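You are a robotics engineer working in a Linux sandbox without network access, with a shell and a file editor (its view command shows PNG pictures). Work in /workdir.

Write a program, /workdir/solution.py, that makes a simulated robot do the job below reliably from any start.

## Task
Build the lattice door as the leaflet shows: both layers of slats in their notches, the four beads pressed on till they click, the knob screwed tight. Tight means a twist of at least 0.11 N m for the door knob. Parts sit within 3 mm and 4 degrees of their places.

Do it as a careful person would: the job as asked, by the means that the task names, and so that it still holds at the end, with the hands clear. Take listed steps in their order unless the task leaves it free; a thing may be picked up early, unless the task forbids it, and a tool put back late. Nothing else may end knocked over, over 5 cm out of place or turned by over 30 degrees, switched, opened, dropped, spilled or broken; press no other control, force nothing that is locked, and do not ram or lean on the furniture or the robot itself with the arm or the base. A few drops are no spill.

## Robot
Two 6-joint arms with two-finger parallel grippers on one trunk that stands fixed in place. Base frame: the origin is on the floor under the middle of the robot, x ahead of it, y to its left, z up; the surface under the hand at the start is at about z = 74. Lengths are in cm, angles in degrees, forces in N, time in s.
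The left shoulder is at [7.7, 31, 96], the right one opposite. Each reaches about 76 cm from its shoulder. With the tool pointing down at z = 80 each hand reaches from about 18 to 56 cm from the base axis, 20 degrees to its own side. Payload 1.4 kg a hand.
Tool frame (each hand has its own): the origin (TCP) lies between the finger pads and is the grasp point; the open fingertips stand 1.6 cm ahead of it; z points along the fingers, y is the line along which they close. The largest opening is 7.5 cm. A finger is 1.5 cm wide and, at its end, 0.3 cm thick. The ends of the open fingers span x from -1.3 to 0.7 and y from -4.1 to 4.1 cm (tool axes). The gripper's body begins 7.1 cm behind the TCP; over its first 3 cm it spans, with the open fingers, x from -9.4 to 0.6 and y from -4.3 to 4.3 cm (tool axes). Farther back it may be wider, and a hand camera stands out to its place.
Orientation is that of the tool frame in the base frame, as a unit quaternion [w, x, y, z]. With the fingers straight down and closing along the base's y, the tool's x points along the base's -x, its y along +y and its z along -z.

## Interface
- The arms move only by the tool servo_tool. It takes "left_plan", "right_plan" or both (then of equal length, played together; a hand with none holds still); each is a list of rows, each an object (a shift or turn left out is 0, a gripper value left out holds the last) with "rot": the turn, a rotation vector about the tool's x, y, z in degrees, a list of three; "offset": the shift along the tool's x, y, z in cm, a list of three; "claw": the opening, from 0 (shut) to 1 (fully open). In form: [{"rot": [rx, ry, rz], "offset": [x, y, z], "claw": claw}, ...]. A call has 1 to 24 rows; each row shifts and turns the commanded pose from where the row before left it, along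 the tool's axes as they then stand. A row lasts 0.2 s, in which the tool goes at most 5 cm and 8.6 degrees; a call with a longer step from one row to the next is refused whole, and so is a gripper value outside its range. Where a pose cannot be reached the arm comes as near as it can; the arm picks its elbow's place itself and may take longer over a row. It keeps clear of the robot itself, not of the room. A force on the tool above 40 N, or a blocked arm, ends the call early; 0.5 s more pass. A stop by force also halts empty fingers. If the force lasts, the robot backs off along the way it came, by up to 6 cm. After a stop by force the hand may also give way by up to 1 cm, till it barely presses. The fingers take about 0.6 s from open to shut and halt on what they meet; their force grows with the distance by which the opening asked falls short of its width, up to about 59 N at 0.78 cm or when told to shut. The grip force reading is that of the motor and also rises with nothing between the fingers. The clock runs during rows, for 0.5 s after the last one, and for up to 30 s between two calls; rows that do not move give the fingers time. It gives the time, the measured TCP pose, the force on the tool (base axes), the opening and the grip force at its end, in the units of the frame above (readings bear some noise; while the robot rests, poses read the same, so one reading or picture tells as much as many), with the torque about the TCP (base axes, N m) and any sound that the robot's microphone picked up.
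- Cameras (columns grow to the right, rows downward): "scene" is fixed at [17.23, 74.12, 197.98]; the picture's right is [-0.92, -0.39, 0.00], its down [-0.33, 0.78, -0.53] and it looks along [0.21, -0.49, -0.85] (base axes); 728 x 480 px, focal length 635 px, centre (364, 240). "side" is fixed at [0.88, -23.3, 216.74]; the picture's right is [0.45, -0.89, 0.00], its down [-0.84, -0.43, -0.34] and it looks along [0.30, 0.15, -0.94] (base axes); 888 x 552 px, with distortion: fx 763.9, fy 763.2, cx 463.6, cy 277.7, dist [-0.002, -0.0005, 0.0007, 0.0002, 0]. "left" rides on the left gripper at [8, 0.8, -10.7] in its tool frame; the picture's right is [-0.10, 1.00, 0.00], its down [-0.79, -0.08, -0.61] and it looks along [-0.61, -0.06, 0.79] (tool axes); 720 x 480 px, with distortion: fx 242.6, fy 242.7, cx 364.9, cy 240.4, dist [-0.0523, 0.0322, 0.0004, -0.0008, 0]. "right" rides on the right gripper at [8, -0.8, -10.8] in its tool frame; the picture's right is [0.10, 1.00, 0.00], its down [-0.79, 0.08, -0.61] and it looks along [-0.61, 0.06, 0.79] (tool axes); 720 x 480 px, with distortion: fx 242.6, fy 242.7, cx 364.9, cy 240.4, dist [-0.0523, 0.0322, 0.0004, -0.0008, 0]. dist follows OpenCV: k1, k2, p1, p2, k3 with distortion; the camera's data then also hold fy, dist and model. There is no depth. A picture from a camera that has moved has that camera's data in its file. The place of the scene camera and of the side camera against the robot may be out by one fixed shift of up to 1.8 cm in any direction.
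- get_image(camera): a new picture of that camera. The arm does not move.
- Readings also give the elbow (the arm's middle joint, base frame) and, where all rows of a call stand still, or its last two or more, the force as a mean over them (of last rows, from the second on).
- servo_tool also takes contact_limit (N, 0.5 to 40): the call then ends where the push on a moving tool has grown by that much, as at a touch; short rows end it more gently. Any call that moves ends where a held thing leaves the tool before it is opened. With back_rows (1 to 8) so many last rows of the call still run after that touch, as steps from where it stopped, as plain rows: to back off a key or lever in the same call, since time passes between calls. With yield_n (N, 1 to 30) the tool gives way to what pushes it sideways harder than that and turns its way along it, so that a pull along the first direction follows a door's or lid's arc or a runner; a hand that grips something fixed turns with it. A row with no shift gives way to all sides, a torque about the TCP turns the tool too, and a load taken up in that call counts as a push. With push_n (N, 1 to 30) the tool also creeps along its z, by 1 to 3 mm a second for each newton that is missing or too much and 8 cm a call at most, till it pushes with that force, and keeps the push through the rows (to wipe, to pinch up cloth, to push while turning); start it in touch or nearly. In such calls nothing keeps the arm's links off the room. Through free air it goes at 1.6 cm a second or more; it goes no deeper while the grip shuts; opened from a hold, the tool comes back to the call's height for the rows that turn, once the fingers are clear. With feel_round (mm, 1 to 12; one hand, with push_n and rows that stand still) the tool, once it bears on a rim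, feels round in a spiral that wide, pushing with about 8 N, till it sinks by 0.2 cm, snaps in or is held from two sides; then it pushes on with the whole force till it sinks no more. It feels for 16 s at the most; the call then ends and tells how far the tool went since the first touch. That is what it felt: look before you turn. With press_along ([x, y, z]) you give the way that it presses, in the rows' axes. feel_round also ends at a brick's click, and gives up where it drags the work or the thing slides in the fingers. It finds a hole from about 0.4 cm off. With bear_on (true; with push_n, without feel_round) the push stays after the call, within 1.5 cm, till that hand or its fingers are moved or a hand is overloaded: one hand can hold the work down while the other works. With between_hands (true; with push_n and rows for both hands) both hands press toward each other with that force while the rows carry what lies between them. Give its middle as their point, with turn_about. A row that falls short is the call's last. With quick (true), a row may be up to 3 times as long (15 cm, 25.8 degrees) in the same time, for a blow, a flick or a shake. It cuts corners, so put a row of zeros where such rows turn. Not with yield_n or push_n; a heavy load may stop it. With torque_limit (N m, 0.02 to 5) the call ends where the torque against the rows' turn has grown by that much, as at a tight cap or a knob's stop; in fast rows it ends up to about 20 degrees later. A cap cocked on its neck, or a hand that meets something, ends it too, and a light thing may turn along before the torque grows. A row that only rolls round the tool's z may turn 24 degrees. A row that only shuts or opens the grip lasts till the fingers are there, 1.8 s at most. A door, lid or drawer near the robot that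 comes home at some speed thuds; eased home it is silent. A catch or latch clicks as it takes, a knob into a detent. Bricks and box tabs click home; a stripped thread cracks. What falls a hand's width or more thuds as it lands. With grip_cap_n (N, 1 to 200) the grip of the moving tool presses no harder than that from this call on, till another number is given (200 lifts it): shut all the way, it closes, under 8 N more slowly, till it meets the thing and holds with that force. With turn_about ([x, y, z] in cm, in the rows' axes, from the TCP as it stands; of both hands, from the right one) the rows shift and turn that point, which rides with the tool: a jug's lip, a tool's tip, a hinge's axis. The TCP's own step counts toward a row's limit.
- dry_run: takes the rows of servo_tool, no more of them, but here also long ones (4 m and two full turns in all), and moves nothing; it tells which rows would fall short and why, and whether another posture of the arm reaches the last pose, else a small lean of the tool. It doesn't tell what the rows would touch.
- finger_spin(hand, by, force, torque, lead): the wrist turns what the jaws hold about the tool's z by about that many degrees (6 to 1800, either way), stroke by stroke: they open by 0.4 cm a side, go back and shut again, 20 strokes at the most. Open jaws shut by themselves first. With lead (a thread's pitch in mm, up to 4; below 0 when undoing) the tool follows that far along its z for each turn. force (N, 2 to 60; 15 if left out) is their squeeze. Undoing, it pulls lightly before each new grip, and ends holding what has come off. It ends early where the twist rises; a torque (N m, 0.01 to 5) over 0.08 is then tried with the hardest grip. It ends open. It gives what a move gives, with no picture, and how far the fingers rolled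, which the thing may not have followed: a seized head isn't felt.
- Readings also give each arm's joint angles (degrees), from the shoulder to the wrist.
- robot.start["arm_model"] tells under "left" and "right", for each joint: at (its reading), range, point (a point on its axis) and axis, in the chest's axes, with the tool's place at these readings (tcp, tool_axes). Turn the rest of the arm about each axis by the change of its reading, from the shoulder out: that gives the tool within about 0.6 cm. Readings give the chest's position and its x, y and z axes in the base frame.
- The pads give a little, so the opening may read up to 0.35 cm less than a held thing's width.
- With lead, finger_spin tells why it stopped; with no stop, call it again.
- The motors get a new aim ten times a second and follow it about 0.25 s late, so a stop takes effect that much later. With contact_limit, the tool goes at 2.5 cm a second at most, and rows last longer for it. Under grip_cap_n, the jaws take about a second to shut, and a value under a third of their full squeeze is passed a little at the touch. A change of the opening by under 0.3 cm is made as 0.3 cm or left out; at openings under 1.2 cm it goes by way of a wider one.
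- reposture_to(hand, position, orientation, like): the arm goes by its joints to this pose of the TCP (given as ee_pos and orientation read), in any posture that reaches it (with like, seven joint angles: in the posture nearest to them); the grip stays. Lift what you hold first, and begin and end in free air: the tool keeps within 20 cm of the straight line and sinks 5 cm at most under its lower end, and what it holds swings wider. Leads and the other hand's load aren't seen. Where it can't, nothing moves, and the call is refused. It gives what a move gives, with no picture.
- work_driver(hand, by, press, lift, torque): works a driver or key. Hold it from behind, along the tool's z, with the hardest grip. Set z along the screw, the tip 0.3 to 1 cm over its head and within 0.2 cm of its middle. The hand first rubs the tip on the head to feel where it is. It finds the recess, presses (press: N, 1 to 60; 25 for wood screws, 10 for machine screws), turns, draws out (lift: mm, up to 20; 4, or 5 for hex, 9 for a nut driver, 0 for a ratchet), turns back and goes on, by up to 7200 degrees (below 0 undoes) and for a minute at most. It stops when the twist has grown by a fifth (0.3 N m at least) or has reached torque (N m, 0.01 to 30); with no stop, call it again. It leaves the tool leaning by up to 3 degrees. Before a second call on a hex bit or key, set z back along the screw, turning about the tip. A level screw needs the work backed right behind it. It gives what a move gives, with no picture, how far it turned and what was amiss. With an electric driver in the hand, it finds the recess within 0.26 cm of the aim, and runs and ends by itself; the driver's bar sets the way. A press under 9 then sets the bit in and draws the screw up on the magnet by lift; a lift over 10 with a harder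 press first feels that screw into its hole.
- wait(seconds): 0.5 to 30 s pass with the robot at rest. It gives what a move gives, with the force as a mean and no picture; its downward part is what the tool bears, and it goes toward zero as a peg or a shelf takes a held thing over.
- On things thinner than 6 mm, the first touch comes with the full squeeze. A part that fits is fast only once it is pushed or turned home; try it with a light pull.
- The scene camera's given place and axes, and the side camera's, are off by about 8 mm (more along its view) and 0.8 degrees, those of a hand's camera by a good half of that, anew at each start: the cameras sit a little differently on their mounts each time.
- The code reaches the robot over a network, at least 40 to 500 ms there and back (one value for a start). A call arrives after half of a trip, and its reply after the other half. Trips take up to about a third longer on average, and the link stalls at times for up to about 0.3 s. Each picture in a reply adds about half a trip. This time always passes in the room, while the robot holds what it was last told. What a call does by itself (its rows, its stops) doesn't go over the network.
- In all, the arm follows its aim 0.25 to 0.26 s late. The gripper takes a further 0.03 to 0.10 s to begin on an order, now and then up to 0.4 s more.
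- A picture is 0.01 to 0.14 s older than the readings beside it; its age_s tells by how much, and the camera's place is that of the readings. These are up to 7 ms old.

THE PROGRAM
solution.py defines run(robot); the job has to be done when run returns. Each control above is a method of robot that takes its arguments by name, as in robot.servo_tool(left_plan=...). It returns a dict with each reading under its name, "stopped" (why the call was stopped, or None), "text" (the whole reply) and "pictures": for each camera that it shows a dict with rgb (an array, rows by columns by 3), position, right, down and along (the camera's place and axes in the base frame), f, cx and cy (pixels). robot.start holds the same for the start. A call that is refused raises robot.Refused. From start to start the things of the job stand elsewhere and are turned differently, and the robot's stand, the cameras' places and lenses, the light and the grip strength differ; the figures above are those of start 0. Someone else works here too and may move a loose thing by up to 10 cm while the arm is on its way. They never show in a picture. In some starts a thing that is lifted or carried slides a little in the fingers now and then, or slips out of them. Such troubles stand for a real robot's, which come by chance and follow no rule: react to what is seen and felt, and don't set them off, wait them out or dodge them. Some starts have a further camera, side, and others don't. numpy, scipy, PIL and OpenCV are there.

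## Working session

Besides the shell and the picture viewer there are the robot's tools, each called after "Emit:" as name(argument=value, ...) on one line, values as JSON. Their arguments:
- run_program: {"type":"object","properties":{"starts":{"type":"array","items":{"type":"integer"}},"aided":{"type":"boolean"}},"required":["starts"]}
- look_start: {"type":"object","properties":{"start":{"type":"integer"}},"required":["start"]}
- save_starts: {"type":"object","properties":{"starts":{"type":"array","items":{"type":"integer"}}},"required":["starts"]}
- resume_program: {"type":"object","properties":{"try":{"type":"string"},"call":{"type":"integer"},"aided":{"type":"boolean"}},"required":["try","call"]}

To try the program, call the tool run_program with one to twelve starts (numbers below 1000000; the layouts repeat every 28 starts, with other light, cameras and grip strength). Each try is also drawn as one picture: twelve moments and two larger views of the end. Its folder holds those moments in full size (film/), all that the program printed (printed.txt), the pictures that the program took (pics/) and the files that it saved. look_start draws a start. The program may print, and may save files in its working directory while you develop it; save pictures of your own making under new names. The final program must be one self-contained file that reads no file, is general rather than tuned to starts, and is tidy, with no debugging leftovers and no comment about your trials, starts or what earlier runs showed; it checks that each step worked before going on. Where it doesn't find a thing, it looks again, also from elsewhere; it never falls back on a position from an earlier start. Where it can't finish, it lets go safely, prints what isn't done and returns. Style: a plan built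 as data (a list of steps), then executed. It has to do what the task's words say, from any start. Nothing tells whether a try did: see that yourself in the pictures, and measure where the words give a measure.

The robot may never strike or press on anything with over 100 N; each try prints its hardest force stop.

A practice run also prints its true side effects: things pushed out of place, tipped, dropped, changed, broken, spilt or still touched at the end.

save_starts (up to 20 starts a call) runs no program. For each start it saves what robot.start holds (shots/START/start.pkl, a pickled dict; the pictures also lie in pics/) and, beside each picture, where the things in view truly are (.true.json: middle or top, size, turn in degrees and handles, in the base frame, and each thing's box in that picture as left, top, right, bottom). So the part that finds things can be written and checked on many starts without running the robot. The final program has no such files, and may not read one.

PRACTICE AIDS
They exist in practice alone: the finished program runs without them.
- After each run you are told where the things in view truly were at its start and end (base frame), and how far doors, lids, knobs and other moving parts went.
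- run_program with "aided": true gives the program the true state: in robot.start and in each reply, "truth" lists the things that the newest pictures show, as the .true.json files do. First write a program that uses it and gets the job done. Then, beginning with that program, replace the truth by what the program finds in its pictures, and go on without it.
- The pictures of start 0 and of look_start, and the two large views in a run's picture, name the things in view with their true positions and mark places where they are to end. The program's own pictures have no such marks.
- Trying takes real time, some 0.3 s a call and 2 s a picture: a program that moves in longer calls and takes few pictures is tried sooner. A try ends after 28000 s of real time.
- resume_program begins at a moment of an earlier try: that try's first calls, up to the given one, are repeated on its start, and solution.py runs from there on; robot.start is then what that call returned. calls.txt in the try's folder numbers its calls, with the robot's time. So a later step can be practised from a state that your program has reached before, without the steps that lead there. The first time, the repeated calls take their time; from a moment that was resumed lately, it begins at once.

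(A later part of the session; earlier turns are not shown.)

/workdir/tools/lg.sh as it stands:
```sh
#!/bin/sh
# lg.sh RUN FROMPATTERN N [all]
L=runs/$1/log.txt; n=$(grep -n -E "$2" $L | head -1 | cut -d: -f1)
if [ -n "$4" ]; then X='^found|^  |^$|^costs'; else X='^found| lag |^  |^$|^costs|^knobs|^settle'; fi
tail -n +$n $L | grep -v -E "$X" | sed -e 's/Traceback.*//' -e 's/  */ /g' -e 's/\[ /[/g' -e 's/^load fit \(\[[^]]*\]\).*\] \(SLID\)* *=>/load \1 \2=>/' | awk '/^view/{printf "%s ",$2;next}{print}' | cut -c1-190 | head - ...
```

Emit:
run_program(starts=[124,129,111,127,112,113,114,115,116,117,118,119], aided=false)

```text
start 124: the program crashed; ended at 727 s after 414 calls; force stops 0; side effects: none; picture: runs/035_start124/film.png
truly, at the start (base frame, cm): door frame middle [46.7, -12.9, 75.8], turned 179.0 degrees; long slat middle [48.0, 4.5, 74.4], turned 0.0 degrees; medium slat middle [47.1, 10.0, 74.4], turned -1.0 degrees; medium slat middle [49.0, 13.5, 74.4], turned 0.0 degrees; short slat middle [39.4, 19.8, 74.4], turned 5.0 degrees; short slat middle [45.1, 40.8, 74.4], turned 127.0 degrees; long slat middle [50.3, -35.0, 74.4], turned -1.0 degrees; medium slat middle [50.0, -39.6, 74.4], turned 2.0 degrees; medium slat middle [49.0, -43.5, 74.4], turned 0.0 degrees; short slat middle [32.3, -49.0, 74.4], turned 101.0 degrees; short slat middle [62.4, -47.4, 74.4], turned -1.0 degrees; long bead middle [60.0, 19.3, 74.5], turned -8.0 degrees; short bead middle [45.5, 27.6, 74.5], turned -110.0 degrees; long bead middle [52.4, -52.5, 74.5], turned 3.0 degrees; short bead middle [47.4, -71.4, 74.5], turned 170.0 degrees; door knob middle [29.1, 8.1, 75.2], turned -114.0 degrees
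truly, at the end (base frame, cm): door frame middle [42.1, -12.3, 75.8], turned 178.0 degrees; long slat middle [42.5, -12.3, 76.1], turned -47.0 degrees; medium slat middle [45.4, -9.6, 76.1], turned -47.0 degrees; medium slat middle [39.6, -15.1, 76.1], turned -47.0 degrees; short slat middle [37.0, -6.5, 75.2], turned 43.0 degrees; short slat middle [48.4, -6.9, 76.1], turned 133.0 degrees; long slat middle [42.5, -12.3, 75.2], turned 43.0 degrees; medium slat middle [45.1, -15.3, 75.2], turned 43.0 degrees; medium slat middle [39.8, -9.4, 75.2], turned 43.0 degrees; short slat middle [47.9, -18.2, 75.2], turned -137.0 degrees; short slat middle [36.6, -17.7, 76.1], turned -47.0 degrees; long bead middle [42.8, -2.3, 77.1], turned -2.0 degrees; short bead middle [45.5, 27.6, 74.5], turned -110.0 degrees; long bead middle [42.1, -22.3, 77.1], turned -2.0 degrees; short bead middle [47.4, -71.4, 74.5], turned 170.0 degrees; door knob middle [29.1, 8.1, 75.2], turned -114.0 degrees
arm, part, grasp.origin, goal, kind.size[1] + GRIP_PLAY)
  File "solution.py", line 1448, in sight_part
    found = locate(self.look_from(arm, raised(goal, CARRY), opening=opening), part.kind, origin)
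  File "solution.py", line 832, in locate
    return locate_knob(view, guess) if kind in KNOBS else locate_bar(view, kind, guess)
                                                          ~~~~~~~~~~^^^^^^^^^^^^^^^^^^^
  File "solution.py", line 793, in locate_bar
    rough = view.fit(partial(bar_outline, shape), guess, spread, (16, 10, 6, 4), hidden, by_colour=True)
  File "solution.py", line 434, in fit
    tone = 80 * np.clip(self.colours[..., 0], 0.05, 0.55) if by_colour else self.tone
                        ^^^^^^^^^^^^
    val = self.func(instance)
  File "solution.py", line 469, in colours
    greenest = found[:, 0] < np.percentile(found[:, 0], 15) + 0.12
                             ~~~~~~~~~~~~~^^^^^^^^^^^^^^^^^
    return _quantile_unchecked(
        a, q, axis, out, overwrite_input, method, keepdims, weights)
    return _ureduce(a,
                    func=_quantile_ureduce_func,
    ...<5 lines>...
                    overwrite_input=overwrite_input,
                    method=method)
    r = func(a, **kwargs)
    result = _quantile(arr,
                       quantiles=q,
    ...<2 lines>...
                       out=out,
                       weights=wgt)
    slices_having_nans = np.isnan(arr[-1, ...])
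                                  ~~~^^^^^^^^^
IndexError: index -1 is out of bounds for axis 0 with size 0

start 129: the program ran to its end; ended at 1222 s after 717 calls; force stops 0; side effects: none; picture: runs/035_start129/film.png
truly, at the start (base frame, cm): door frame middle [45.4, 0.7, 75.8], turned -92.0 degrees; long slat middle [42.6, 18.7, 74.4], turned 2.0 degrees; medium slat middle [34.8, 22.7, 74.4], turned 0.0 degrees; medium slat middle [49.9, 27.9, 74.4], turned 3.0 degrees; short slat middle [30.0, 33.5, 74.4], turned -130.0 degrees; short slat middle [48.4, 32.1, 74.4], turned 2.0 degrees; long slat middle [40.8, -18.6, 74.4], turned -4.0 degrees; medium slat middle [55.1, -23.9, 74.4], turned -176.0 degrees; medium slat middle [43.1, -28.8, 74.4], turned -4.0 degrees; short slat middle [28.9, -33.8, 74.4], turned 179.0 degrees; short slat middle [52.9, -46.0, 74.4], turned -36.0 degrees; long bead middle [56.9, 38.0, 74.5], turned 6.0 degrees; short bead middle [42.1, 47.7, 74.5], turned 114.0 degrees; long bead middle [67.9, -35.3, 74.5], turned -1.0 degrees; short bead middle [36.7, -39.0, 74.5], turned -85.0 degrees; door knob middle [43.8, 56.7, 75.2], turned 169.0 degrees
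truly, at the end (base frame, cm): door frame middle [41.8, 0.8, 75.8], turned -90.0 degrees; long slat middle [41.8, 1.1, 75.2], turned -45.0 degrees; medium slat middle [39.0, 4.0, 76.1], turned 45.0 degrees; medium slat middle [44.7, 4.0, 75.2], turned -45.0 degrees; short slat middle [36.2, 6.8, 76.1], turned -135.0 degrees; short slat middle [47.5, 6.8, 75.2], turned -45.0 degrees; long slat middle [41.8, 1.1, 76.1], turned 45.0 degrees; medium slat middle [39.0, -1.7, 75.2], turned 135.0 degrees; medium slat middle [44.6, -1.8, 76.1], turned 45.0 degrees; short slat middle [36.1, -4.5, 75.2], turned 135.0 degrees; short slat middle [47.5, -4.6, 76.1], turned 45.0 degrees; long bead middle [31.8, 1.2, 77.1], turned -90.0 degrees; short bead middle [41.9, 11.1, 77.1], turned 90.0 degrees; long bead middle [51.8, 1.1, 77.1], turned 90.0 degrees; short bead middle [41.8, -8.9, 77.1], turned -90.0 degrees; door knob middle [41.9, 13.9, 78.3], turned -11.0 degrees
lay one lower medium slat: the fingers missed the medium slat
The lattice door is built.

start 111: the program ran to its end; ended at 1384 s after 829 calls; force stops 0; side effects: none; picture: runs/035_start111/film.png
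truly, at the start (base frame, cm): door frame middle [36.2, -3.2, 75.8], turned -180.0 degrees; long slat middle [47.7, 14.6, 74.4], turned -1.0 degrees; medium slat middle [41.0, 19.0, 74.4], turned 0.0 degrees; medium slat middle [24.3, 34.7, 74.4], turned -95.0 degrees; short slat middle [47.5, 49.3, 74.4], turned 62.0 degrees; short slat middle [42.1, 26.3, 74.4], turned 161.0 degrees; long slat middle [40.6, -24.6, 74.4], turned 1.0 degrees; medium slat middle [43.8, -28.9, 74.4], turned 2.0 degrees; medium slat middle [45.1, -33.5, 74.4], turned -3.0 degrees; short slat middle [35.5, -42.6, 74.4], turned -139.0 degrees; short slat middle [48.2, -57.5, 74.4], turned -149.0 degrees; long bead middle [50.3, 34.1, 74.5], turned -179.0 degrees; short bead middle [48.0, 38.2, 74.5], turned -90.0 degrees; long bead middle [62.7, -27.0, 74.5], turned 93.0 degrees; short bead middle [54.1, -44.5, 74.5], turned -71.0 degrees; door knob middle [29.8, 26.1, 75.2], turned -42.0 degrees
truly, at the end (base frame, cm): door frame middle [38.9, -22.0, 75.8], turned 179.0 degrees; long slat middle [39.2, -21.9, 76.1], turned -46.0 degrees; medium slat middle [36.4, -19.1, 75.2], turned -136.0 degrees; medium slat middle [36.3, -24.7, 76.1], turned -46.0 degrees; short slat middle [44.9, -16.3, 76.1], turned -46.0 degrees; short slat middle [33.5, -16.3, 75.2], turned -136.0 degrees; long slat middle [39.1, -22.0, 75.2], turned 44.0 degrees; medium slat middle [42.0, -19.2, 76.1], turned -45.0 degrees; medium slat middle [42.0, -24.9, 75.2], turned 44.0 degrees; short slat middle [33.5, -27.5, 76.1], turned 134.0 degrees; short slat middle [44.8, -27.7, 75.2], turned -136.0 degrees; long bead middle [39.1, -32.0, 77.1], turned 179.0 degrees; short bead middle [29.2, -21.9, 77.1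], turned 179.0 degrees; long bead middle [39.3, -12.0, 77.1], turned 179.0 degrees; short bead middle [49.2, -22.1, 77.1], turned -1.0 degrees; door knob middle [52.0, -22.1, 78.3], turned -70.0 degrees
lay one lower medium slat: the fingers missed the medium slat
lay one upper medium slat: the medium slat has slid in the fingers
The lattice door is built.

start 127: the program ran to its end; ended at 1387 s after 802 calls; force stops 0; side effects: none; picture: runs/035_start127/film.png
truly, at the start (base frame, cm): door frame middle [34.3, 0.2, 75.8], turned -89.0 degrees; long slat middle [38.8, 17.6, 74.4], turned 1.0 degrees; medium slat middle [41.4, 24.3, 74.4], turned -1.0 degrees; medium slat middle [39.0, 28.5, 74.4], turned 0.0 degrees; short slat middle [22.9, 31.7, 74.4], turned 97.0 degrees; short slat middle [59.2, 32.2, 74.4], turned 173.0 degrees; long slat middle [30.2, -19.1, 74.4], turned -178.0 degrees; medium slat middle [36.4, -23.7, 74.4], turned 4.0 degrees; medium slat middle [34.1, -28.6, 74.4], turned -2.0 degrees; short slat middle [56.7, -50.8, 74.4], turned -27.0 degrees; short slat middle [52.4, -30.0, 74.4], turned 12.0 degrees; long bead middle [41.1, 39.3, 74.5], turned 177.0 degrees; short bead middle [33.2, 54.2, 74.5], turned 141.0 degrees; long bead middle [36.2, -38.3, 74.5], turned 0.0 degrees; short bead middle [43.4, -43.0, 74.5], turned -88.0 degrees; door knob middle [21.8, 43.4, 75.2], turned 179.0 degrees
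truly, at the end (base frame, cm): door frame middle [38.5, 0.0, 75.8], turned -90.0 degrees; long slat middle [38.5, 0.3, 76.1], turned 45.0 degrees; medium slat middle [41.3, 3.1, 75.2], turned -45.0 degrees; medium slat middle [35.7, -2.5, 75.2], turned -45.0 degrees; short slat middle [32.9, 6.0, 76.1], turned -135.0 degrees; short slat middle [44.2, 6.0, 75.2], turned 135.0 degrees; long slat middle [38.5, 0.4, 75.2], turned -45.0 degrees; medium slat middle [35.7, 3.2, 76.1], turned 45.0 degrees; medium slat middle [41.4, -2.5, 76.1], turned 45.0 degrees; short slat middle [44.2, -5.3, 76.1], turned 45.0 degrees; short slat middle [32.9, -5.3, 75.2], turned -45.0 degrees; long bead middle [48.5, 0.3, 77.1], turned 90.0 degrees; short bead middle [38.5, 10.3, 77.1], turned 90.0 degrees; long bead middle [28.5, 0.3, 77.1], turned 90.0 degrees; short bead middle [38.5, -9.7, 77.1], turned -90.0 degrees; door knob middle [38.5, 13.1, 78.3], turned -84.0 degrees
lay one upper medium slat: the fingers missed the medium slat
press on one short bead: the short bead has slid in the fingers
The lattice door is built.

start 112: the program ran to its end; ended at 1562 s after 923 calls; force stops 0; side effects: none; picture: runs/035_start112/film.png
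truly, at the start (base frame, cm): door frame middle [55.7, -5.9, 75.8], turned -94.0 degrees; long slat middle [52.1, 13.9, 74.4], turned 4.0 degrees; medium slat middle [46.2, 19.6, 74.4], turned -3.0 degrees; medium slat middle [54.2, 26.1, 74.4], turned 1.0 degrees; short slat middle [38.6, 36.2, 74.4], turned 56.0 degrees; short slat middle [77.7, 22.3, 74.4], turned -75.0 degrees; long slat middle [55.8, -25.9, 74.4], turned -2.0 degrees; medium slat middle [56.7, -33.0, 74.4], turned 6.0 degrees; medium slat middle [33.5, -17.5, 74.4], turned 82.0 degrees; short slat middle [42.7, -38.3, 74.4], turned -175.0 degrees; short slat middle [62.6, -38.4, 74.4], turned 5.0 degrees; long bead middle [60.1, 48.3, 74.5], turned -10.0 degrees; short bead middle [53.7, 31.4, 74.5], turned 87.0 degrees; long bead middle [53.0, -43.0, 74.5], turned 0.0 degrees; short bead middle [44.6, -52.4, 74.5], turned -54.0 degrees; door knob middle [36.7, 0.7, 75.2], turned -68.0 degrees
truly, at the end (base frame, cm): door frame middle [44.4, -4.4, 75.8], turned -95.0 degrees; long slat middle [44.4, -4.1, 75.2], turned -50.0 degrees; medium slat middle [41.4, -6.6, 75.2], turned -50.0 degrees; medium slat middle [47.5, -1.5, 75.2], turned -50.0 degrees; short slat middle [50.6, 1.1, 75.2], turned -51.0 degrees; short slat middle [39.3, 2.0, 76.1], turned 40.0 degrees; long slat middle [44.4, -4.1, 76.1], turned 40.0 degrees; medium slat middle [47.0, -7.2, 76.1], turned 40.0 degrees; medium slat middle [41.8, -1.0, 76.1], turned -140.0 degrees; short slat middle [38.3, -9.2, 75.2], turned 130.0 degrees; short slat middle [49.5, -10.2, 76.1], turned 40.0 degrees; long bead middle [34.5, -3.2, 77.1], turned -95.0 degrees; short bead middle [45.4, 5.9, 77.1], turned 84.0 degrees; long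 bead middle [54.4, -5.0, 77.1], turned 85.0 degrees; short bead middle [43.5, -14.0, 77.1], turned -95.0 degrees; door knob middle [45.6, 8.7, 78.3], turned -51.0 degrees
lay one lower long slat: the fingers missed the long slat
lay one lower medium slat: the medium slat has slid in the fingers
lay one upper medium slat: the medium slat has slid in the fingers
The lattice door is built.

start 113: the program ran to its end; ended at 1287 s after 715 calls; force stops 0; side effects: none; picture: runs/035_start113/film.png
truly, at the start (base frame, cm): door frame middle [52.2, 2.6, 75.8], turned -89.0 degrees; long slat middle [48.0, 19.5, 74.4], turned 0.0 degrees; medium slat middle [49.0, 23.9, 74.4], turned 4.0 degrees; medium slat middle [48.7, 28.6, 74.4], turned -3.0 degrees; short slat middle [35.1, 36.6, 74.4], turned 89.0 degrees; short slat middle [66.7, 33.4, 74.4], turned -9.0 degrees; long slat middle [46.8, -17.9, 74.4], turned -14.0 degrees; medium slat middle [32.6, 0.6, 74.4], turned -86.0 degrees; medium slat middle [49.0, -27.1, 74.4], turned 12.0 degrees; short slat middle [36.4, -33.2, 74.4], turned 3.0 degrees; short slat middle [56.2, -33.4, 74.4], turned -1.0 degrees; long bead middle [51.0, 38.8, 74.5], turned 3.0 degrees; short bead middle [49.8, 51.7, 74.5], turned 53.0 degrees; long bead middle [48.0, -38.0, 74.5], turned 0.0 degrees; short bead middle [42.6, -45.2, 74.5], turned 94.0 degrees; door knob middle [36.6, 47.4, 75.2], turned -115.0 degrees
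truly, at the end (base frame, cm): door frame middle [42.6, 1.9, 75.8], turned -88.0 degrees; long slat middle [42.6, 2.2, 75.2], turned -43.0 degrees; medium slat middle [39.6, 4.9, 76.1], turned 47.0 degrees; medium slat middle [45.3, 5.2, 75.2], turned -43.0 degrees; short slat middle [48.0, 8.1, 75.2], turned -43.0 degrees; short slat middle [36.7, 7.6, 76.1], turned 47.0 degrees; long slat middle [42.5, 2.2, 76.1], turned 47.0 degrees; medium slat middle [45.5, -0.6, 76.1], turned -133.0 degrees; medium slat middle [39.8, -0.7, 75.2], turned -43.0 degrees; short slat middle [37.0, -3.6, 75.2], turned -43.0 degrees; short slat middle [48.4, -3.2, 76.1], turned 47.0 degrees; long bead middle [52.5, 2.5, 77.1], turned -88.0 degrees; short bead middle [42.2, 12.2, 77.1], turned 92.0 degrees; long bead middle [32.6, 1.9, 77.1], turned 92.0 degrees; short bead middle [42.9, -7.8, 77.1], turned 92.0 degrees; door knob middle [42.1, 15.0, 78.3], turned -156.0 degrees
The lattice door is built.

start 114: the program ran to its end; ended at 1742 s after 1048 calls; force stops 1, the hardest at 40 N; side effects: none; picture: runs/035_start114/film.png
truly, at the start (base frame, cm): door frame middle [51.7, 1.9, 75.8], turned 91.0 degrees; long slat middle [36.3, 32.4, 74.4], turned 82.0 degrees; medium slat middle [52.3, 20.9, 74.4], turned 3.0 degrees; medium slat middle [66.4, 25.4, 74.4], turned 179.0 degrees; short slat middle [48.6, 56.3, 74.4], turned -149.0 degrees; short slat middle [49.8, 31.9, 74.4], turned -15.0 degrees; long slat middle [51.8, -17.2, 74.4], turned 2.0 degrees; medium slat middle [46.7, -23.4, 74.4], turned 3.0 degrees; medium slat middle [55.9, -28.6, 74.4], turned 0.0 degrees; short slat middle [54.6, -33.3, 74.4], turned 1.0 degrees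; short slat middle [44.6, -45.4, 74.4], turned -152.0 degrees; long bead middle [53.2, 37.2, 74.5], turned 1.0 degrees; short bead middle [62.6, 42.9, 74.5], turned -84.0 degrees; long bead middle [56.4, -37.5, 74.5], turned 0.0 degrees; short bead middle [63.4, -47.9, 74.5], turned -50.0 degrees; door knob middle [43.8, 43.2, 75.2], turned 126.0 degrees
truly, at the end (base frame, cm): door frame middle [43.6, 0.9, 75.8], turned 92.0 degrees; long slat middle [43.5, 0.6, 75.2], turned -43.0 degrees; medium slat middle [46.3, 3.6, 75.2], turned -43.0 degrees; medium slat middle [40.6, 3.3, 76.1], turned -133.0 degrees; short slat middle [49.0, 6.5, 75.2], turned 137.0 degrees; short slat middle [37.7, 6.0, 76.1], turned 47.0 degrees; long slat middle [43.6, 0.6, 76.1], turned 47.0 degrees; medium slat middle [40.8, -2.3, 75.2], turned -43.0 degrees; medium slat middle [46.5, -2.2, 76.1], turned 47.0 degrees; short slat middle [49.4, -4.9, 76.1], turned 47.0 degrees; short slat middle [38.1, -5.3, 75.2], turned 137.0 degrees; long bead middle [53.6, 1.0, 77.1], turned -88.0 degrees; short bead middle [43.2, 10.6, 77.1], turned -88.0 degrees; long bead middle [33.6, 0.3, 77.1], turned 92.0 degrees; short bead middle [43.9, -9.4, 77.1], turned -88.0 degrees; door knob middle [44.0, -12.2, 78.3], turned -63.0 degrees
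lay one lower long slat: the long slat has slid in the fingers
lay one lower long slat: the lower long slat does not lie in its notches
lay one lower long slat: stopped in row 6 (left hand): the held thing left the tool; the commanded pose is now the measured one
lay one lower long slat: the long slat has slid in the fingers
lay one upper long slat: the upper long slat does not lie in its notches
press on one short bead: the short bead has slid in the fingers
press on one short bead: the fingers missed the short bead
The lattice door is built.

start 115: the program ran to its end; ended at 1326 s after 733 calls; force stops 0; side effects: none; picture: runs/035_start115/film.png
truly, at the start (base frame, cm): door frame middle [45.2, 2.6, 75.8], turned 3.0 degrees; long slat middle [42.2, 22.9, 74.4], turned -6.0 degrees; medium slat middle [37.8, 29.6, 74.4], turned 2.0 degrees; medium slat middle [44.6, 34.6, 74.4], turned -3.0 degrees; short slat middle [39.4, 55.1, 74.4], turned 73.0 degrees; short slat middle [59.6, 39.6, 74.4], turned -72.0 degrees; long slat middle [48.4, -21.7, 74.4], turned 10.0 degrees; medium slat middle [32.9, -30.3, 74.4], turned -170.0 degrees; medium slat middle [24.8, 4.5, 74.4], turned 102.0 degrees; short slat middle [25.7, -15.2, 74.4], turned -84.0 degrees; short slat middle [59.8, -30.1, 74.4], turned -24.0 degrees; long bead middle [36.1, 45.3, 74.5], turned -1.0 degrees; short bead middle [55.6, 51.3, 74.5], turned 101.0 degrees; long bead middle [43.3, -48.5, 74.5], turned -5.0 degrees; short bead middle [47.6, -38.1, 74.5], turned -78.0 degrees; door knob middle [27.8, 39.0, 75.2], turned 53.0 degrees
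truly, at the end (base frame, cm): door frame middle [42.2, 1.9, 75.8], turned 4.0 degrees; long slat middle [41.8, 1.9, 76.1], turned -41.0 degrees; medium slat middle [38.8, 4.5, 75.2], turned 49.0 degrees; medium slat middle [44.4, 4.9, 76.1], turned -41.0 degrees; short slat middle [36.5, -4.2, 76.1], turned -41.0 degrees; short slat middle [47.1, 7.9, 76.1], turned -41.0 degrees; long slat middle [41.8, 1.9, 75.2], turned 49.0 degrees; medium slat middle [39.2, -1.1, 76.1], turned 139.0 degrees; medium slat middle [44.8, -0.8, 75.2], turned 49.0 degrees; short slat middle [35.7, 7.1, 75.2], turned 49.0 degrees; short slat middle [47.8, -3.4, 75.2], turned 49.0 degrees; long bead middle [41.1, 11.8, 77.1], turned 4.0 degrees; short bead middle [51.8, 2.6, 77.1], turned 4.0 degrees; long bead middle [42.6, -8.1, 77.1], turned 4.0 degrees; short bead middle [31.9, 1.2, 77.1], turned 4.0 degrees; door knob middle [29.1, 1.0, 78.3], turned -51.0 degrees
The lattice door is built.

start 116: the program ran to its end; ended at 1384 s after 713 calls; force stops 0; side effects: none; picture: runs/035_start116/film.png
truly, at the start (base frame, cm): door frame middle [47.3, 0.1, 75.8], turned -85.0 degrees; long slat middle [42.5, 18.3, 74.4], turned 0.0 degrees; medium slat middle [41.8, 23.5, 74.4], turned 2.0 degrees; medium slat middle [49.5, 32.7, 74.4], turned 0.0 degrees; short slat middle [25.5, 31.0, 74.4], turned -100.0 degrees; short slat middle [46.1, 52.3, 74.4], turned -166.0 degrees; long slat middle [43.4, -19.4, 74.4], turned -5.0 degrees; medium slat middle [54.3, -26.9, 74.4], turned -3.0 degrees; medium slat middle [24.3, -26.7, 74.4], turned 89.0 degrees; short slat middle [34.3, -30.1, 74.4], turned 17.0 degrees; short slat middle [62.0, -37.0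, 74.4], turned -163.0 degrees; long bead middle [32.9, 44.6, 74.5], turned -86.0 degrees; short bead middle [52.2, 42.7, 74.5], turned -85.0 degrees; long bead middle [49.2, -52.9, 74.5], turned -30.0 degrees; short bead middle [39.4, -38.5, 74.5], turned -97.0 degrees; door knob middle [61.5, 20.9, 75.2], turned -38.0 degrees
truly, at the end (base frame, cm): door frame middle [41.7, -0.5, 75.8], turned -84.0 degrees; long slat middle [41.7, -0.2, 75.2], turned -39.0 degrees; medium slat middle [39.2, -3.3, 75.2], turned -38.0 degrees; medium slat middle [44.2, 3.0, 75.2], turned -39.0 degrees; short slat middle [35.4, 4.8, 76.1], turned -129.0 degrees; short slat middle [46.7, 6.1, 75.2], turned 141.0 degrees; long slat middle [41.7, -0.3, 76.1], turned 51.0 degrees; medium slat middle [38.6, 2.3, 76.1], turned 51.0 degrees; medium slat middle [44.8, -2.7, 76.1], turned -128.0 degrees; short slat middle [36.7, -6.5, 75.2], turned -39.0 degrees; short slat middle [48.0, -5.3, 76.1], turned -129.0 degrees; long bead middle [51.6, 0.9, 77.1], turned 97.0 degrees; short bead middle [40.6, 9.7, 77.1], turned -84.0 degrees; long bead middle [31.8, -1.3, 77.1], turned 96.0 degrees; short bead middle [42.8, -10.2, 77.1], turned -84.0 degrees; door knob middle [40.3, 12.5, 78.3], turned -69.0 degrees
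lay one lower short slat: the fingers missed the short slat
The lattice door is built.

start 117: the program ran to its end; ended at 1225 s after 693 calls; force stops 0; side effects: none; picture: runs/035_start117/film.png
truly, at the start (base frame, cm): door frame middle [50.8, -15.9, 75.8], turned -84.0 degrees; long slat middle [47.3, 4.7, 74.4], turned -5.0 degrees; medium slat middle [56.6, 9.8, 74.4], turned -2.0 degrees; medium slat middle [47.2, 13.8, 74.4], turned 1.0 degrees; short slat middle [34.6, 23.5, 74.4], turned -149.0 degrees; short slat middle [57.0, 18.6, 74.4], turned 2.0 degrees; long slat middle [47.6, -35.2, 74.4], turned 0.0 degrees; medium slat middle [46.0, -39.0, 74.4], turned 0.0 degrees; medium slat middle [51.4, -42.6, 74.4], turned 2.0 degrees; short slat middle [39.3, -47.9, 74.4], turned 9.0 degrees; short slat middle [53.9, -47.0, 74.4], turned -5.0 degrees; long bead middle [53.6, 41.5, 74.5], turned -2.0 degrees; short bead middle [63.1, 29.2, 74.5], turned 131.0 degrees; long bead middle [49.8, -53.5, 74.5], turned 3.0 degrees; short bead middle [60.3, -61.5, 74.5], turned -111.0 degrees; door knob middle [32.0, 35.6, 75.2], turned 7.0 degrees
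truly, at the end (base frame, cm): door frame middle [42.2, -15.9, 75.8], turned -84.0 degrees; long slat middle [42.1, -15.6, 76.1], turned 51.0 degrees; medium slat middle [39.6, -18.8, 75.2], turned -39.0 degrees; medium slat middle [44.7, -12.5, 75.2], turned -39.0 degrees; short slat middle [35.9, -10.6, 76.1], turned -129.0 degrees; short slat middle [47.2, -9.4, 75.2], turned -39.0 degrees; long slat middle [42.2, -15.6, 75.2], turned -39.0 degrees; medium slat middle [39.0, -13.1, 76.1], turned 51.0 degrees; medium slat middle [45.2, -18.1, 76.1], turned 51.0 degrees; short slat middle [37.1, -21.8, 75.2], turned -39.0 degrees; short slat middle [48.3, -20.6, 76.1], turned 51.0 degrees; long bead middle [32.2, -16.6, 77.1], turned -84.0 degrees; short bead middle [41.1, -5.6, 77.1], turned 96.0 degrees; long bead middle [52.1, -14.5, 77.1], turned 96.0 degrees; short bead middle [43.2, -25.5, 77.1], turned -84.0 degrees; door knob middle [40.8, -2.9, 78.3], turned -67.0 degrees
The lattice door is built.

start 118: the program ran to its end; ended at 1440 s after 792 calls; force stops 0; side effects: none; picture: runs/035_start118/film.png
truly, at the start (base frame, cm): door frame middle [54.1, -10.5, 75.8], turned -90.0 degrees; long slat middle [37.1, 40.9, 74.4], turned 87.0 degrees; medium slat middle [73.4, 20.4, 74.4], turned 97.0 degrees; medium slat middle [44.1, 18.3, 74.4], turned -1.0 degrees; short slat middle [47.8, 42.8, 74.4], turned 27.0 degrees; short slat middle [63.4, 23.6, 74.4], turned -7.0 degrees; long slat middle [57.1, -29.3, 74.4], turned 0.0 degrees; medium slat middle [50.5, -33.7, 74.4], turned -4.0 degrees; medium slat middle [54.9, -40.4, 74.4], turned -2.0 degrees; short slat middle [34.1, -25.3, 74.4], turned 79.0 degrees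; short slat middle [53.7, -49.6, 74.4], turned 63.0 degrees; long bead middle [53.0, 28.0, 74.5], turned 0.0 degrees; short bead middle [63.4, 34.6, 74.5], turned -86.0 degrees; long bead middle [40.1, -55.1, 74.5], turned 61.0 degrees; short bead middle [67.6, -55.1, 74.5], turned -117.0 degrees; door knob middle [46.2, 9.8, 75.2], turned 100.0 degrees
truly, at the end (base frame, cm): door frame middle [44.2, -9.4, 75.8], turned -91.0 degrees; long slat middle [44.2, -9.0, 75.2], turned -46.0 degrees; medium slat middle [41.4, -6.2, 76.1], turned -136.0 degrees; medium slat middle [47.1, -6.3, 75.2], turned -47.0 degrees; short slat middle [50.0, -3.5, 75.2], turned -47.0 degrees; short slat middle [38.6, -3.3, 76.1], turned 44.0 degrees; long slat middle [44.2, -9.1, 76.1], turned 44.0 degrees; medium slat middle [41.3, -11.8, 75.2], turned -46.0 degrees; medium slat middle [46.9, -11.9, 76.1], turned 44.0 degrees; short slat middle [38.4, -14.7, 75.2], turned -46.0 degrees; short slat middle [49.7, -14.9, 76.1], turned -136.0 degrees; long bead middle [34.2, -8.8, 77.1], turned -91.0 degrees; short bead middle [44.5, 0.9, 77.1], turned -91.0 degrees; long bead middle [54.2, -9.3, 77.1], turned -91.0 degrees; short bead middle [44.0, -19.1, 77.1], turned -91.0 degrees; door knob middle [44.5, 3.7, 78.3], turned 27.0 degrees
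lay one lower short slat: the short slat has slid in the fingers
The lattice door is built.

start 119: the program ran to its end; ended at 1443 s after 667 calls; force stops 0; side effects: none; picture: runs/035_start119/film.png
truly, at the start (base frame, cm): door frame middle [52.3, -6.2, 75.8], turned -91.0 degrees; long slat middle [44.4, 12.7, 74.4], turned 0.0 degrees; medium slat middle [42.3, 39.0, 74.4], turned -8.0 degrees; medium slat middle [48.9, 22.8, 74.4], turned -10.0 degrees; short slat middle [32.4, 26.4, 74.4], turned 105.0 degrees; short slat middle [46.9, 32.2, 74.4], turned -166.0 degrees; long slat middle [47.1, -24.5, 74.4], turned -1.0 degrees; medium slat middle [46.0, -29.0, 74.4], turned 0.0 degrees; medium slat middle [48.8, -33.1, 74.4], turned 4.0 degrees; short slat middle [38.7, -37.6, 74.4], turned -3.0 degrees; short slat middle [29.6, -27.2, 74.4], turned 92.0 degrees; long bead middle [73.7, 24.8, 74.5], turned 170.0 degrees; short bead middle [48.5, 48.2, 74.5], turned -119.0 degrees; long bead middle [53.0, -44.5, 74.5], turned 179.0 degrees; short bead middle [55.3, -55.2, 74.5], turned -56.0 degrees; door knob middle [33.1, 49.9, 75.2], turned -42.0 degrees
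truly, at the end (base frame, cm): door frame middle [42.9, -5.4, 75.8], turned -93.0 degrees; long slat middle [42.8, -5.1, 75.2], turned -48.0 degrees; medium slat middle [40.2, -2.2, 76.1], turned 42.0 degrees; medium slat middle [45.9, -2.4, 75.2], turned -48.0 degrees; short slat middle [37.5, 0.8, 76.1], turned -138.0 degrees; short slat middle [48.8, 0.3, 75.2], turned 132.0 degrees; long slat middle [42.9, -5.2, 76.1], turned 42.0 degrees; medium slat middle [39.9, -7.8, 75.2], turned -48.0 degrees; medium slat middle [45.5, -8.1, 76.1], turned 42.0 degrees; short slat middle [36.9, -10.5, 75.2], turned -48.0 degrees; short slat middle [48.2, -11.1, 76.1], turned 42.0 degrees; long bead middle [32.9, -4.6, 77.1], turned 87.0 degrees; short bead middle [43.4, 4.9, 77.1], turned -93.0 degrees; long bead middle [52.9, -5.6, 77.1], turned -93.0 degrees; short bead middle [42.4, -15.1, 77.1], turned -93.0 degrees; door knob middle [43.5, 7.7, 78.3], turned -153.0 degrees
The lattice door is built.
```

```bash
cd /workdir; for s in 129 111 127 112 116; do echo "== $s"; n=$(grep -n "^TROUBLE" runs/035_start$s/log.txt | head -1 | cut -d: -f1); m=$(grep -n "^=====" runs/035_start$s/log.txt | awk -F: -v n=$n '$1<n{k=$1}END{print k}'); sed -n "${m},${n}p" runs/035_start$s/log.txt | cut -c1-170 | sed 's/  */ /g'; tail -n +$n runs/035_start$s/log.txt | grep -m1 "^=====" | cut -c1-120; done
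```

```text
== 129
===== lower medium slat [ 2.83 -2.83] medium slat [ 43.18 -28.66] 0.84 right [ 3.41 0. 1.72 -0. 10. -0. ]
left t 232 at [34.15 39.75 92.33] lag [ 0.17 -0.24 -0.27] [0.16 0.09 0.26] w 2.89 
left t 234 at [28.26 44.91 94.79] lag [ 0.26 -0.08 -0.2 ] [0.12 0.42 0.29] w 2.89 
right t 236 at [ 39.78 -28.58 82.84] lag [-0.01 -0.09 0.11] [-0.19 -0.11 0.04] w 2.90 
view 48 right
bar fit [0.96, 0.37] [ 0.05 0.24 0. 0. 0. -1.41]
right t 238 at [ 39.8 -28.59 77.5 ] lag [0.08 0.04 0.28] [-0.26 -0.33 -0.33] w 2.90 
right t 239 at [ 39.79 -28.56 76.64] lag [0.07 0.07 0.92] [-0.12 -0.1 -0.22] w 2.90 
right t 240 at [ 39.83 -28.58 76.58] lag [0.1 0.05 1.66] [-0.36 -0.09 -0.32] w 2.90 
right t 241 at [ 39.95 -28.33 76.59] lag [0.22 0.3 1.66] [-1.02 -0.06 0.08] w 0.00 
right t 242 at [ 39.86 -29.19 76.62] lag [ 0.13 -0.56 1.7 ] [ 0.79 -0.15 -0.3 ] w 2.89 
TROUBLE lay one lower medium slat h, place))
===== lower medium slat [ 2.83 -2.83] medium slat [ 55.03 -23.72] 1.32 right [ 3.41  0.    1.72 -0.   10.   -0.  ]
== 111
===== lower medium slat [-2.83 2.83] medium slat [ 45.17 -33.54] 0.66 right [ 3.41 0. 1.72 -0. 10. -0. ]
right t 172 at [ 41.83 -33.27 82.52] lag [ 0.07 0.2 -0.21] [0.39 0.24 0.16] w 2.90 
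view 43 right
bar fit [0.96, 0.37] [-0.16 0.22 0. 0. 0. -1.46]
right t 173 at [ 42.19 -33.44 77.24] lag [0.27 0.16 0.01] [ 0.31 -0.24 -0.38] w 2.90 
right t 174 at [ 42.12 -33.4 75.87] lag [0.21 0.21 0.15] [ 0.21 -0.12 -0.25] w 2.90 
right t 175 at [ 42.17 -33.34 75.88] lag [0.26 0.26 0.16] [-0. -0.35 -0.01] w 0.00 
right t 176 at [ 42.23 -33. 75.89] lag [0.32 0.61 0.18] [-0.71 -0.55 -0.06] w 2.90 
TROUBLE lay one lower medium slat h, place))
===== lower medium slat [-2.83  2.83] medium slat [ 49.6  -36.39] 0.66 right [ 3.41  0.    1.72 -0.   10.   -0.  ]
== 127
===== upper medium slat [-2.83 -2.83] medium slat [ 34.48 -28.72] 1.53 right [ 3.3 0. 1.72 -0. 5. -0. ]
left t 441 at [28.12 44.95 94.73] lag [ 0.12 -0.05 -0.27] [0.25 0.06 0.04] w 2.90 
right t 443 at [ 31.46 -28.89 82.84] lag [ 0.28 -0.26 0.12] [ 0.06 -0.29 0.09] w 2.90 
view 68 right
bar fit [0.96, 0.39] [-2.5 1.05 0. 0. 0. -0.35]
right t 445 at [ 33.52 -29.94 77.51] lag [-0.13 -0.21 0.3 ] [ 0.17 -0.25 -0.15] w 2.90 
right t 446 at [ 33.78 -29.85 76.61] lag [ 0.14 -0.12 0.9 ] [ 0.28 -0.37 -0.27] w 2.90 
right t 447 at [ 33.79 -29.95 76.5 ] lag [ 0.15 -0.23 1.59] [ 0.4 -0.37 -0.16] w 2.90 
right t 448 at [ 33.87 -30.17 76.5 ] lag [ 0.23 -0.45 1.6 ] [ 0.86 -0.38 -0.19] w 0.00 
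right t 450 at [ 33.88 -30.24 76.68] lag [ 0.24 -0.52 1.78] [ 1.09 -0.38 -0.09] w 2.90 
TROUBLE lay one upper medium slat h, place))
===== upper medium slat [-2.83 -2.83] medium slat [ 36.77 -23.7 ] 1.19 right [ 3.3   0.    1.72 -0.    5.   -0.  ]
== 112
===== lower long slat [0. 0.] long slat [51.98 13.98] 0.84 left [ 7.41 0. 1.72 -0. 10. -0. ]
right t 192 at [ 28.02 -45.04 95.03] lag [ 0.02 -0.04 0.03] [ 0.12 -0.06 -0.09] w 7.49 
left t 195 at [44.53 13.28 82.97] lag [-0.06 -0.12 0.26] [ 0.17 -0.16 0.02] w 2.88 
view 41 left
bar fit [0.94, 0.11] [-0.16 0.07 0. 0. 0. -0.7 ]
left t 197 at [44.88 13.22 77.62] lag [ 0.13 -0.22 0.41] [ 0.26 -0.38 0.11] w 2.88 
left t 198 at [44.84 13.31 76.56] lag [ 0.08 -0.13 0.85] [ 0.25 -0.38 0. ] w 2.88 
left t 199 at [44.86 13.34 76.48] lag [ 0.11 -0.09 1.58] [ 0.25 -0.38 0. ] w 2.88 
left t 200 at [45.02 13.45 76.51] lag [0.27 0.03 1.61] [-0.01 -0.5 -0.2 ] w 0.00 
left t 201 at [45.41 13.02 76.55] lag [ 0.66 -0.4 1.69] [ 1.04 -1.41 -0.31] w 2.90 
TROUBLE lay one lower long slat nch, place))
===== lower long slat [0. 0.] long slat [44.65 14.3 ] 0.91 left [ 7.41  0.    1.72 -0.   10.   -0.  ]
== 116
===== lower short slat [ 5.66 -5.66] short slat [ 34.42 -30.24] 0.95 right [-0.7 0. 1.72 -0. 5. -0. ]
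left t 378 at [36.39 38.87 92. ] lag [ 0.2 -0.3 0. ] [0.26 0.06 0.44] w 2.89 
left t 380 at [28.2 44.87 94.92] lag [ 0.2 -0.13 -0.08] [-0.03 0.2 0.16] w 2.89 
right t 383 at [ 35.27 -30.2 82.87] lag [ 0.2 -0.2 0.16] [ 0.23 -0.31 0.49] w 2.93 
view 58 right
bar fit [0.9, 0.4] [ 0.04 -0.12 0. 0. 0. -0.99]
right t 385 at [ 35.37 -30.03 77.48] lag [ 0.37 -0.11 0.28] [ 0.11 -0.52 0.21] w 2.93 
right t 386 at [ 35.21 -29.98 75.76] lag [ 0.21 -0.06 0.06] [ 0.2 -0.41 -0.04] w 2.93 
right t 387 at [ 35.16 -29.95 75.76] lag [ 0.16 -0.02 0.05] [ 0.18 -0.17 0.08] w 0.00 
right t 389 at [ 35.56 -30.82 75.83] lag [ 0.56 -0.92 0.15] [ 2.29 -0.51 -0.1 ] w 2.89 
TROUBLE lay one lower short slat ch, place))
===== lower short slat [ 5.66 -5.66] short slat [ 40.82 -32.53] 0.75 right [-0.59  0.    1.72 -0.   10.   -0.  ]
```

```bash
cd /workdir; tools/lg.sh 035_start114 'CHECKPOINT 1 ' 100; grep -n "stopped" runs/035_start114/log.txt | cut -c1-260
```

```text
CHECKPOINT 1 call 82 t 126.60
===== lower long slat [0. 0.] long slat [36.37 32.38] 0.71 left [7.41 0. 1.72 -0. 10. -0. ]
38 bar fit [0.94, 0.4] [-0.14 -0.1 0. 0. 0. 0.16]
39 load fit 0.73 [0.12 -0.01 0.23] gain 0.29
TROUBLE lay one lower long slat nch, place))
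<run_path>.Trouble: the long slat has slid in the fingers
40 41 42 43 44 45 46 47 48 49 50 51 door search 0.89 823 [44.3 1.04 74.01] 92.02
knob fit lying knob [-0.53 -0.01 303.51] contrast 1.64 [461, 867, 800, 804, 804, 870, 867]
===== lower long slat [0. 0.] long slat [37.06 42.29] 0.66 left [7.41 0. 1.72 -0. 10. -0. ]
52 bar fit [0.98, 0.43] [-0.1 0.08 0. 0. 0. -0.1 ]
53 load fit 0.90 [-0.09 0.03 0.59] gain 0.08
54 load fit 0.89 [-0.03 0.01 0.35] gain 0.11
door fit 0.88 562 [-0.12 0.22 0.01 -0.04 0.1 -0.17]
near end [0.13 -0.03 0.82 0.16 -0.05 2.05]
far on rim [0.26 0. 0.01 0.3 0.01 1.42]
far swayed 2 [0.09 0.04 0.38 0.09 0.15 0.25]
outlook 7.82 1.00 0.64 98.16
55 door fit 0.72 530 [0.07 0.06 0.03 -0.21 0.19 -0.17]
outlook 9.07 1.00 0.64 179.98
56 door fit 0.80 536 [-0.12 -0.01 0.03 -0.19 -0.2 0.08]
CHECK [(85, 0.25), (85, 0.04)] [0.06 0.04 0.09 0.12]
TROUBLE lay one lower long slat 
<run_path>.Trouble: the lower long slat does not lie in its notches
57 58 59 60 61 62 63 64 65 66 67 68 door search 0.87 813 [44.26 1.05 73.97] 92.03
knob fit lying knob [-0.52 0.07 -58.74] contrast 1.65 [486, 899, 833, 835, 832, 897, 898]
===== lower long slat [0. 0.] long slat [36.94 42. ] 0.66 left [7.41 0. 1.72 -0. 10. -0. ]
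69 bar fit [0.97, 0.43] [-0.26 0.14 0. 0. 0. -0.44]
TROUBLE lay one lower long slat it__
<run_path>.Trouble: stopped in row 6 (left hand): the held thing left the tool; the commanded pose is now the measured one
outlook 11.50 1.00 0.65 21.92
70 outlook 9.13 1.00 0.64 61.69
71 fallen long slat 1.86 0.88 [37.09 40.53 73.92] -90.04
72 73 74 75 76 77 78 79 80 81 82 83 door search 0.85 812 [44.24 0.99 73.98] 91.91
knob fit lying knob [-0.56 0.11 306.97] contrast 1.68 [525, 936, 857, 858, 856, 933, 936]
===== lower long slat [0. 0.] long slat [37.04 40.27] 0.68 left [7.41 0. 1.72 -0. 10. -0. ]
84 bar fit [0.97, 0.17] [-0.18 0.03 0. 0. 0. -0.42]
85 load fit 0.71 [0.08 -0.01 0.2 ] gain 0.38
TROUBLE lay one lower long slat nch, place))
<run_path>.Trouble: the long slat has slid in the fingers
86 87 88 89 90 91 92 93 94 95 96 97 door search 0.88 809 [44.25 1.09 74. ] 92.07
knob fit lying knob [-0.54 -0. 303.25] contrast 1.65 [472, 879, 812, 810, 810, 883, 878]
===== lower long slat [0. 0.] long slat [37.34 42.32] 0.66 left [7.41 0. 1.72 -0. 10. -0. ]
98 bar fit [0.96, 0.41] [-0.27 -0.2 0. 0. 0. 0.19]
99 load fit 0.87 [-0.16 0.03 0.55] gain 0.13
100 load fit 0.90 [-0.03 0.01 0.3 ] gain 0.08
door fit 0.87 568 [-0.1 0.13 0.03 -0.11 0.05 -0.19]
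near end [0.1 0.02 0.76 0.13 0.04 2.21]
far on rim [0.22 0.07 -0.03 0.26 0.09 1.38]
far swayed 2 [0.07 0.09 -0.11 0.07 0.11 -0.2 ]
outlook 7.82 1.00 0.64 98.12
101 door fit 0.78 529 [0.02 0.06 0.04 -0.18 0.22 -0.09]
outlook 9.06 1.00 0.64 179.99
102 door fit 0.81 540 [-0.15 0.07 0.01 -0.14 -0.13 -0.01]
CHECK [(84, 0.94), (84, 0.95)] [0. 0.04 0.06 0.05]
CHECKPOINT 2 call 303 t 485.00
===== lower medium slat [-2.83 2.83] medium slat [46.6 -23.3] 0.83 right [3.41 0. 1.72 -0. 10. -0. ]
103 bar fit [0.95, 0.37] [-0.18 0.26 0. 0. 0. -0.32]
104 load fit 0.99 [-0.01 -0.03 0.05] gain -0.31
105 load fit 0.98 [-0. -0.02 0.32] gain 0.00
door fit 0.73 529 [0.16 -0.14 0. -0.17 -0.22 0.26]
near end [0.22 0.06 1.17 0.27 0.11 2.54]
far on rim [0.23 0.07 -0.17 0.28 0.08 1.36]
far swayed 2 [-0.01 0.06 -0.29 -0.01 0.21 0.04]
outlook 7.04 1.00 0.62 81.87
106 door fit 0.71 631 [0.01 -0.02 0.02 0.03 -0.06 -0.17]
outlook 12.85 1.00 -0.35 0.01
107 door fit 0.73 544 [0.12 0.18 0.02 -0.01 -0.26 0.41]
CHECK [(91, 0.89), (91, 0.89)] [0.04 0.01 0.02 0.01]
CHECKPOINT 3 call 330 t 532.70
===== lower medium slat [2.83 -2.83] medium slat [52.36 20.87] 0.93 left [3.41 0. 1.72 -0. 10. -0. ]
108 bar fit [0.95, 0.36] [-0.1 -0.13 0. 0. 0. -0.49]
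109 load fit 0.94 [0.07 -0.02 0.5 ] gain 0.03
110 load fit 0.84 [-0.02 -0.01 0.4 ] gain -0.16
door fit 0.83 651 [-0.19 -0.08 -0.01 -0.14 -0. -0.42]
near end [0.02 -0.1 0.98 0.07 -0.09 2.37]
far on rim [0.15 -0. -0.18 0.21 -0.03 1.45]
far swayed 2 [0.04 0.1 -0.13 0.04 0.06 -0.21]
outlook 7.49 1.00 0.64 102.12
111 door fit 0.74 367 [-0.01 0.14 0.05 -0.3 0.18 -0.2 ]
outlook 8.58 1.00 0.64 179.89
112 door fit 0.88 666 [-0.08 -0.09 0.02 -0.34 -0.2 -0.1 ]
CHECK [(91, 0.93), (91, 0.91)] [0.01 0.06 0.1 0.03]
CHECKPOINT 4 call 358 t 582.90
===== lower short slat [-5.66 5.66] short slat [44.99 -45.67] 0.77 right [-0.59 0. 1.72 -0. 10. -0. ]
113 bar fit [0.88, 0.41] [0.15 -0.27 0. 0. 0. -0.95]
114 load fit 0.89 [0.08 0.03 0.24] gain 0.02
115 load fit 0.97 [-0. -0.01 0.1 ] gain -0.06
door fit 0.91 521 [0.12 -0.11 -0.04 -0.39 0.02 0.32]
near end [0.14 0.04 1.06 0.23 0.04 2.59]
far on rim [0.11 0.03 -0.15 0.22 0.07 1.54]
far swayed 2 [-0.06 0.08 -0.28 -0.06 0.17 -0.02]
outlook 6.05 1.00 0.54 83.21
116 door fit 0.72 801 [0.06 0.04 -0.02 0.09 -0.33 -0.08]
outlook 8.33 1.00 0.59 90.86
117 door fit 0.82 723 [-0.14 -0.03 -0.01 -0.36 -0.23 -0.01]
CHECK [(79, 0.78), (89, 0.98)] [0.02 0.03 0.04 0.03]
CHECKPOINT 5 call 385 t 634.70
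===== lower short slat [5.66 -5.66] short slat [48.83 56.28] 1.73 left [-0.39 0. 1.72 -0. 20. -0. ]
118 bar fit [0.95, 0.35] [-0.06 -0.13 0. 0. 0. 0.5 ]
119 load fit 0.91 [0. -0.06 -0.1 ] gain -0.06
336:left t 322 at [37.08 34.91 82.4 ] lag [ 0.05  0.06 -0.32] [-0.48  0.39  0.08] w 0.00 stopped in row 6 (left hand): the held thing left the tool; the commanded pose is now the measured one
348:<run_path>.Trouble: stopped in row 6 (left hand): the held thing left the tool; the commanded pose is now the measured one
1206:right t 1236 at [ 42.31 -38.3   76.95] lag [ 0.45 -0.12  2.03] [ 0.47  0.63 -0.31] w 1.27 stops so far: 1, the hardest at 40 N | stopped in row 1 (right hand): the force on the tool passed its limit at 40 N (the readings are from after the stop); the comm
```

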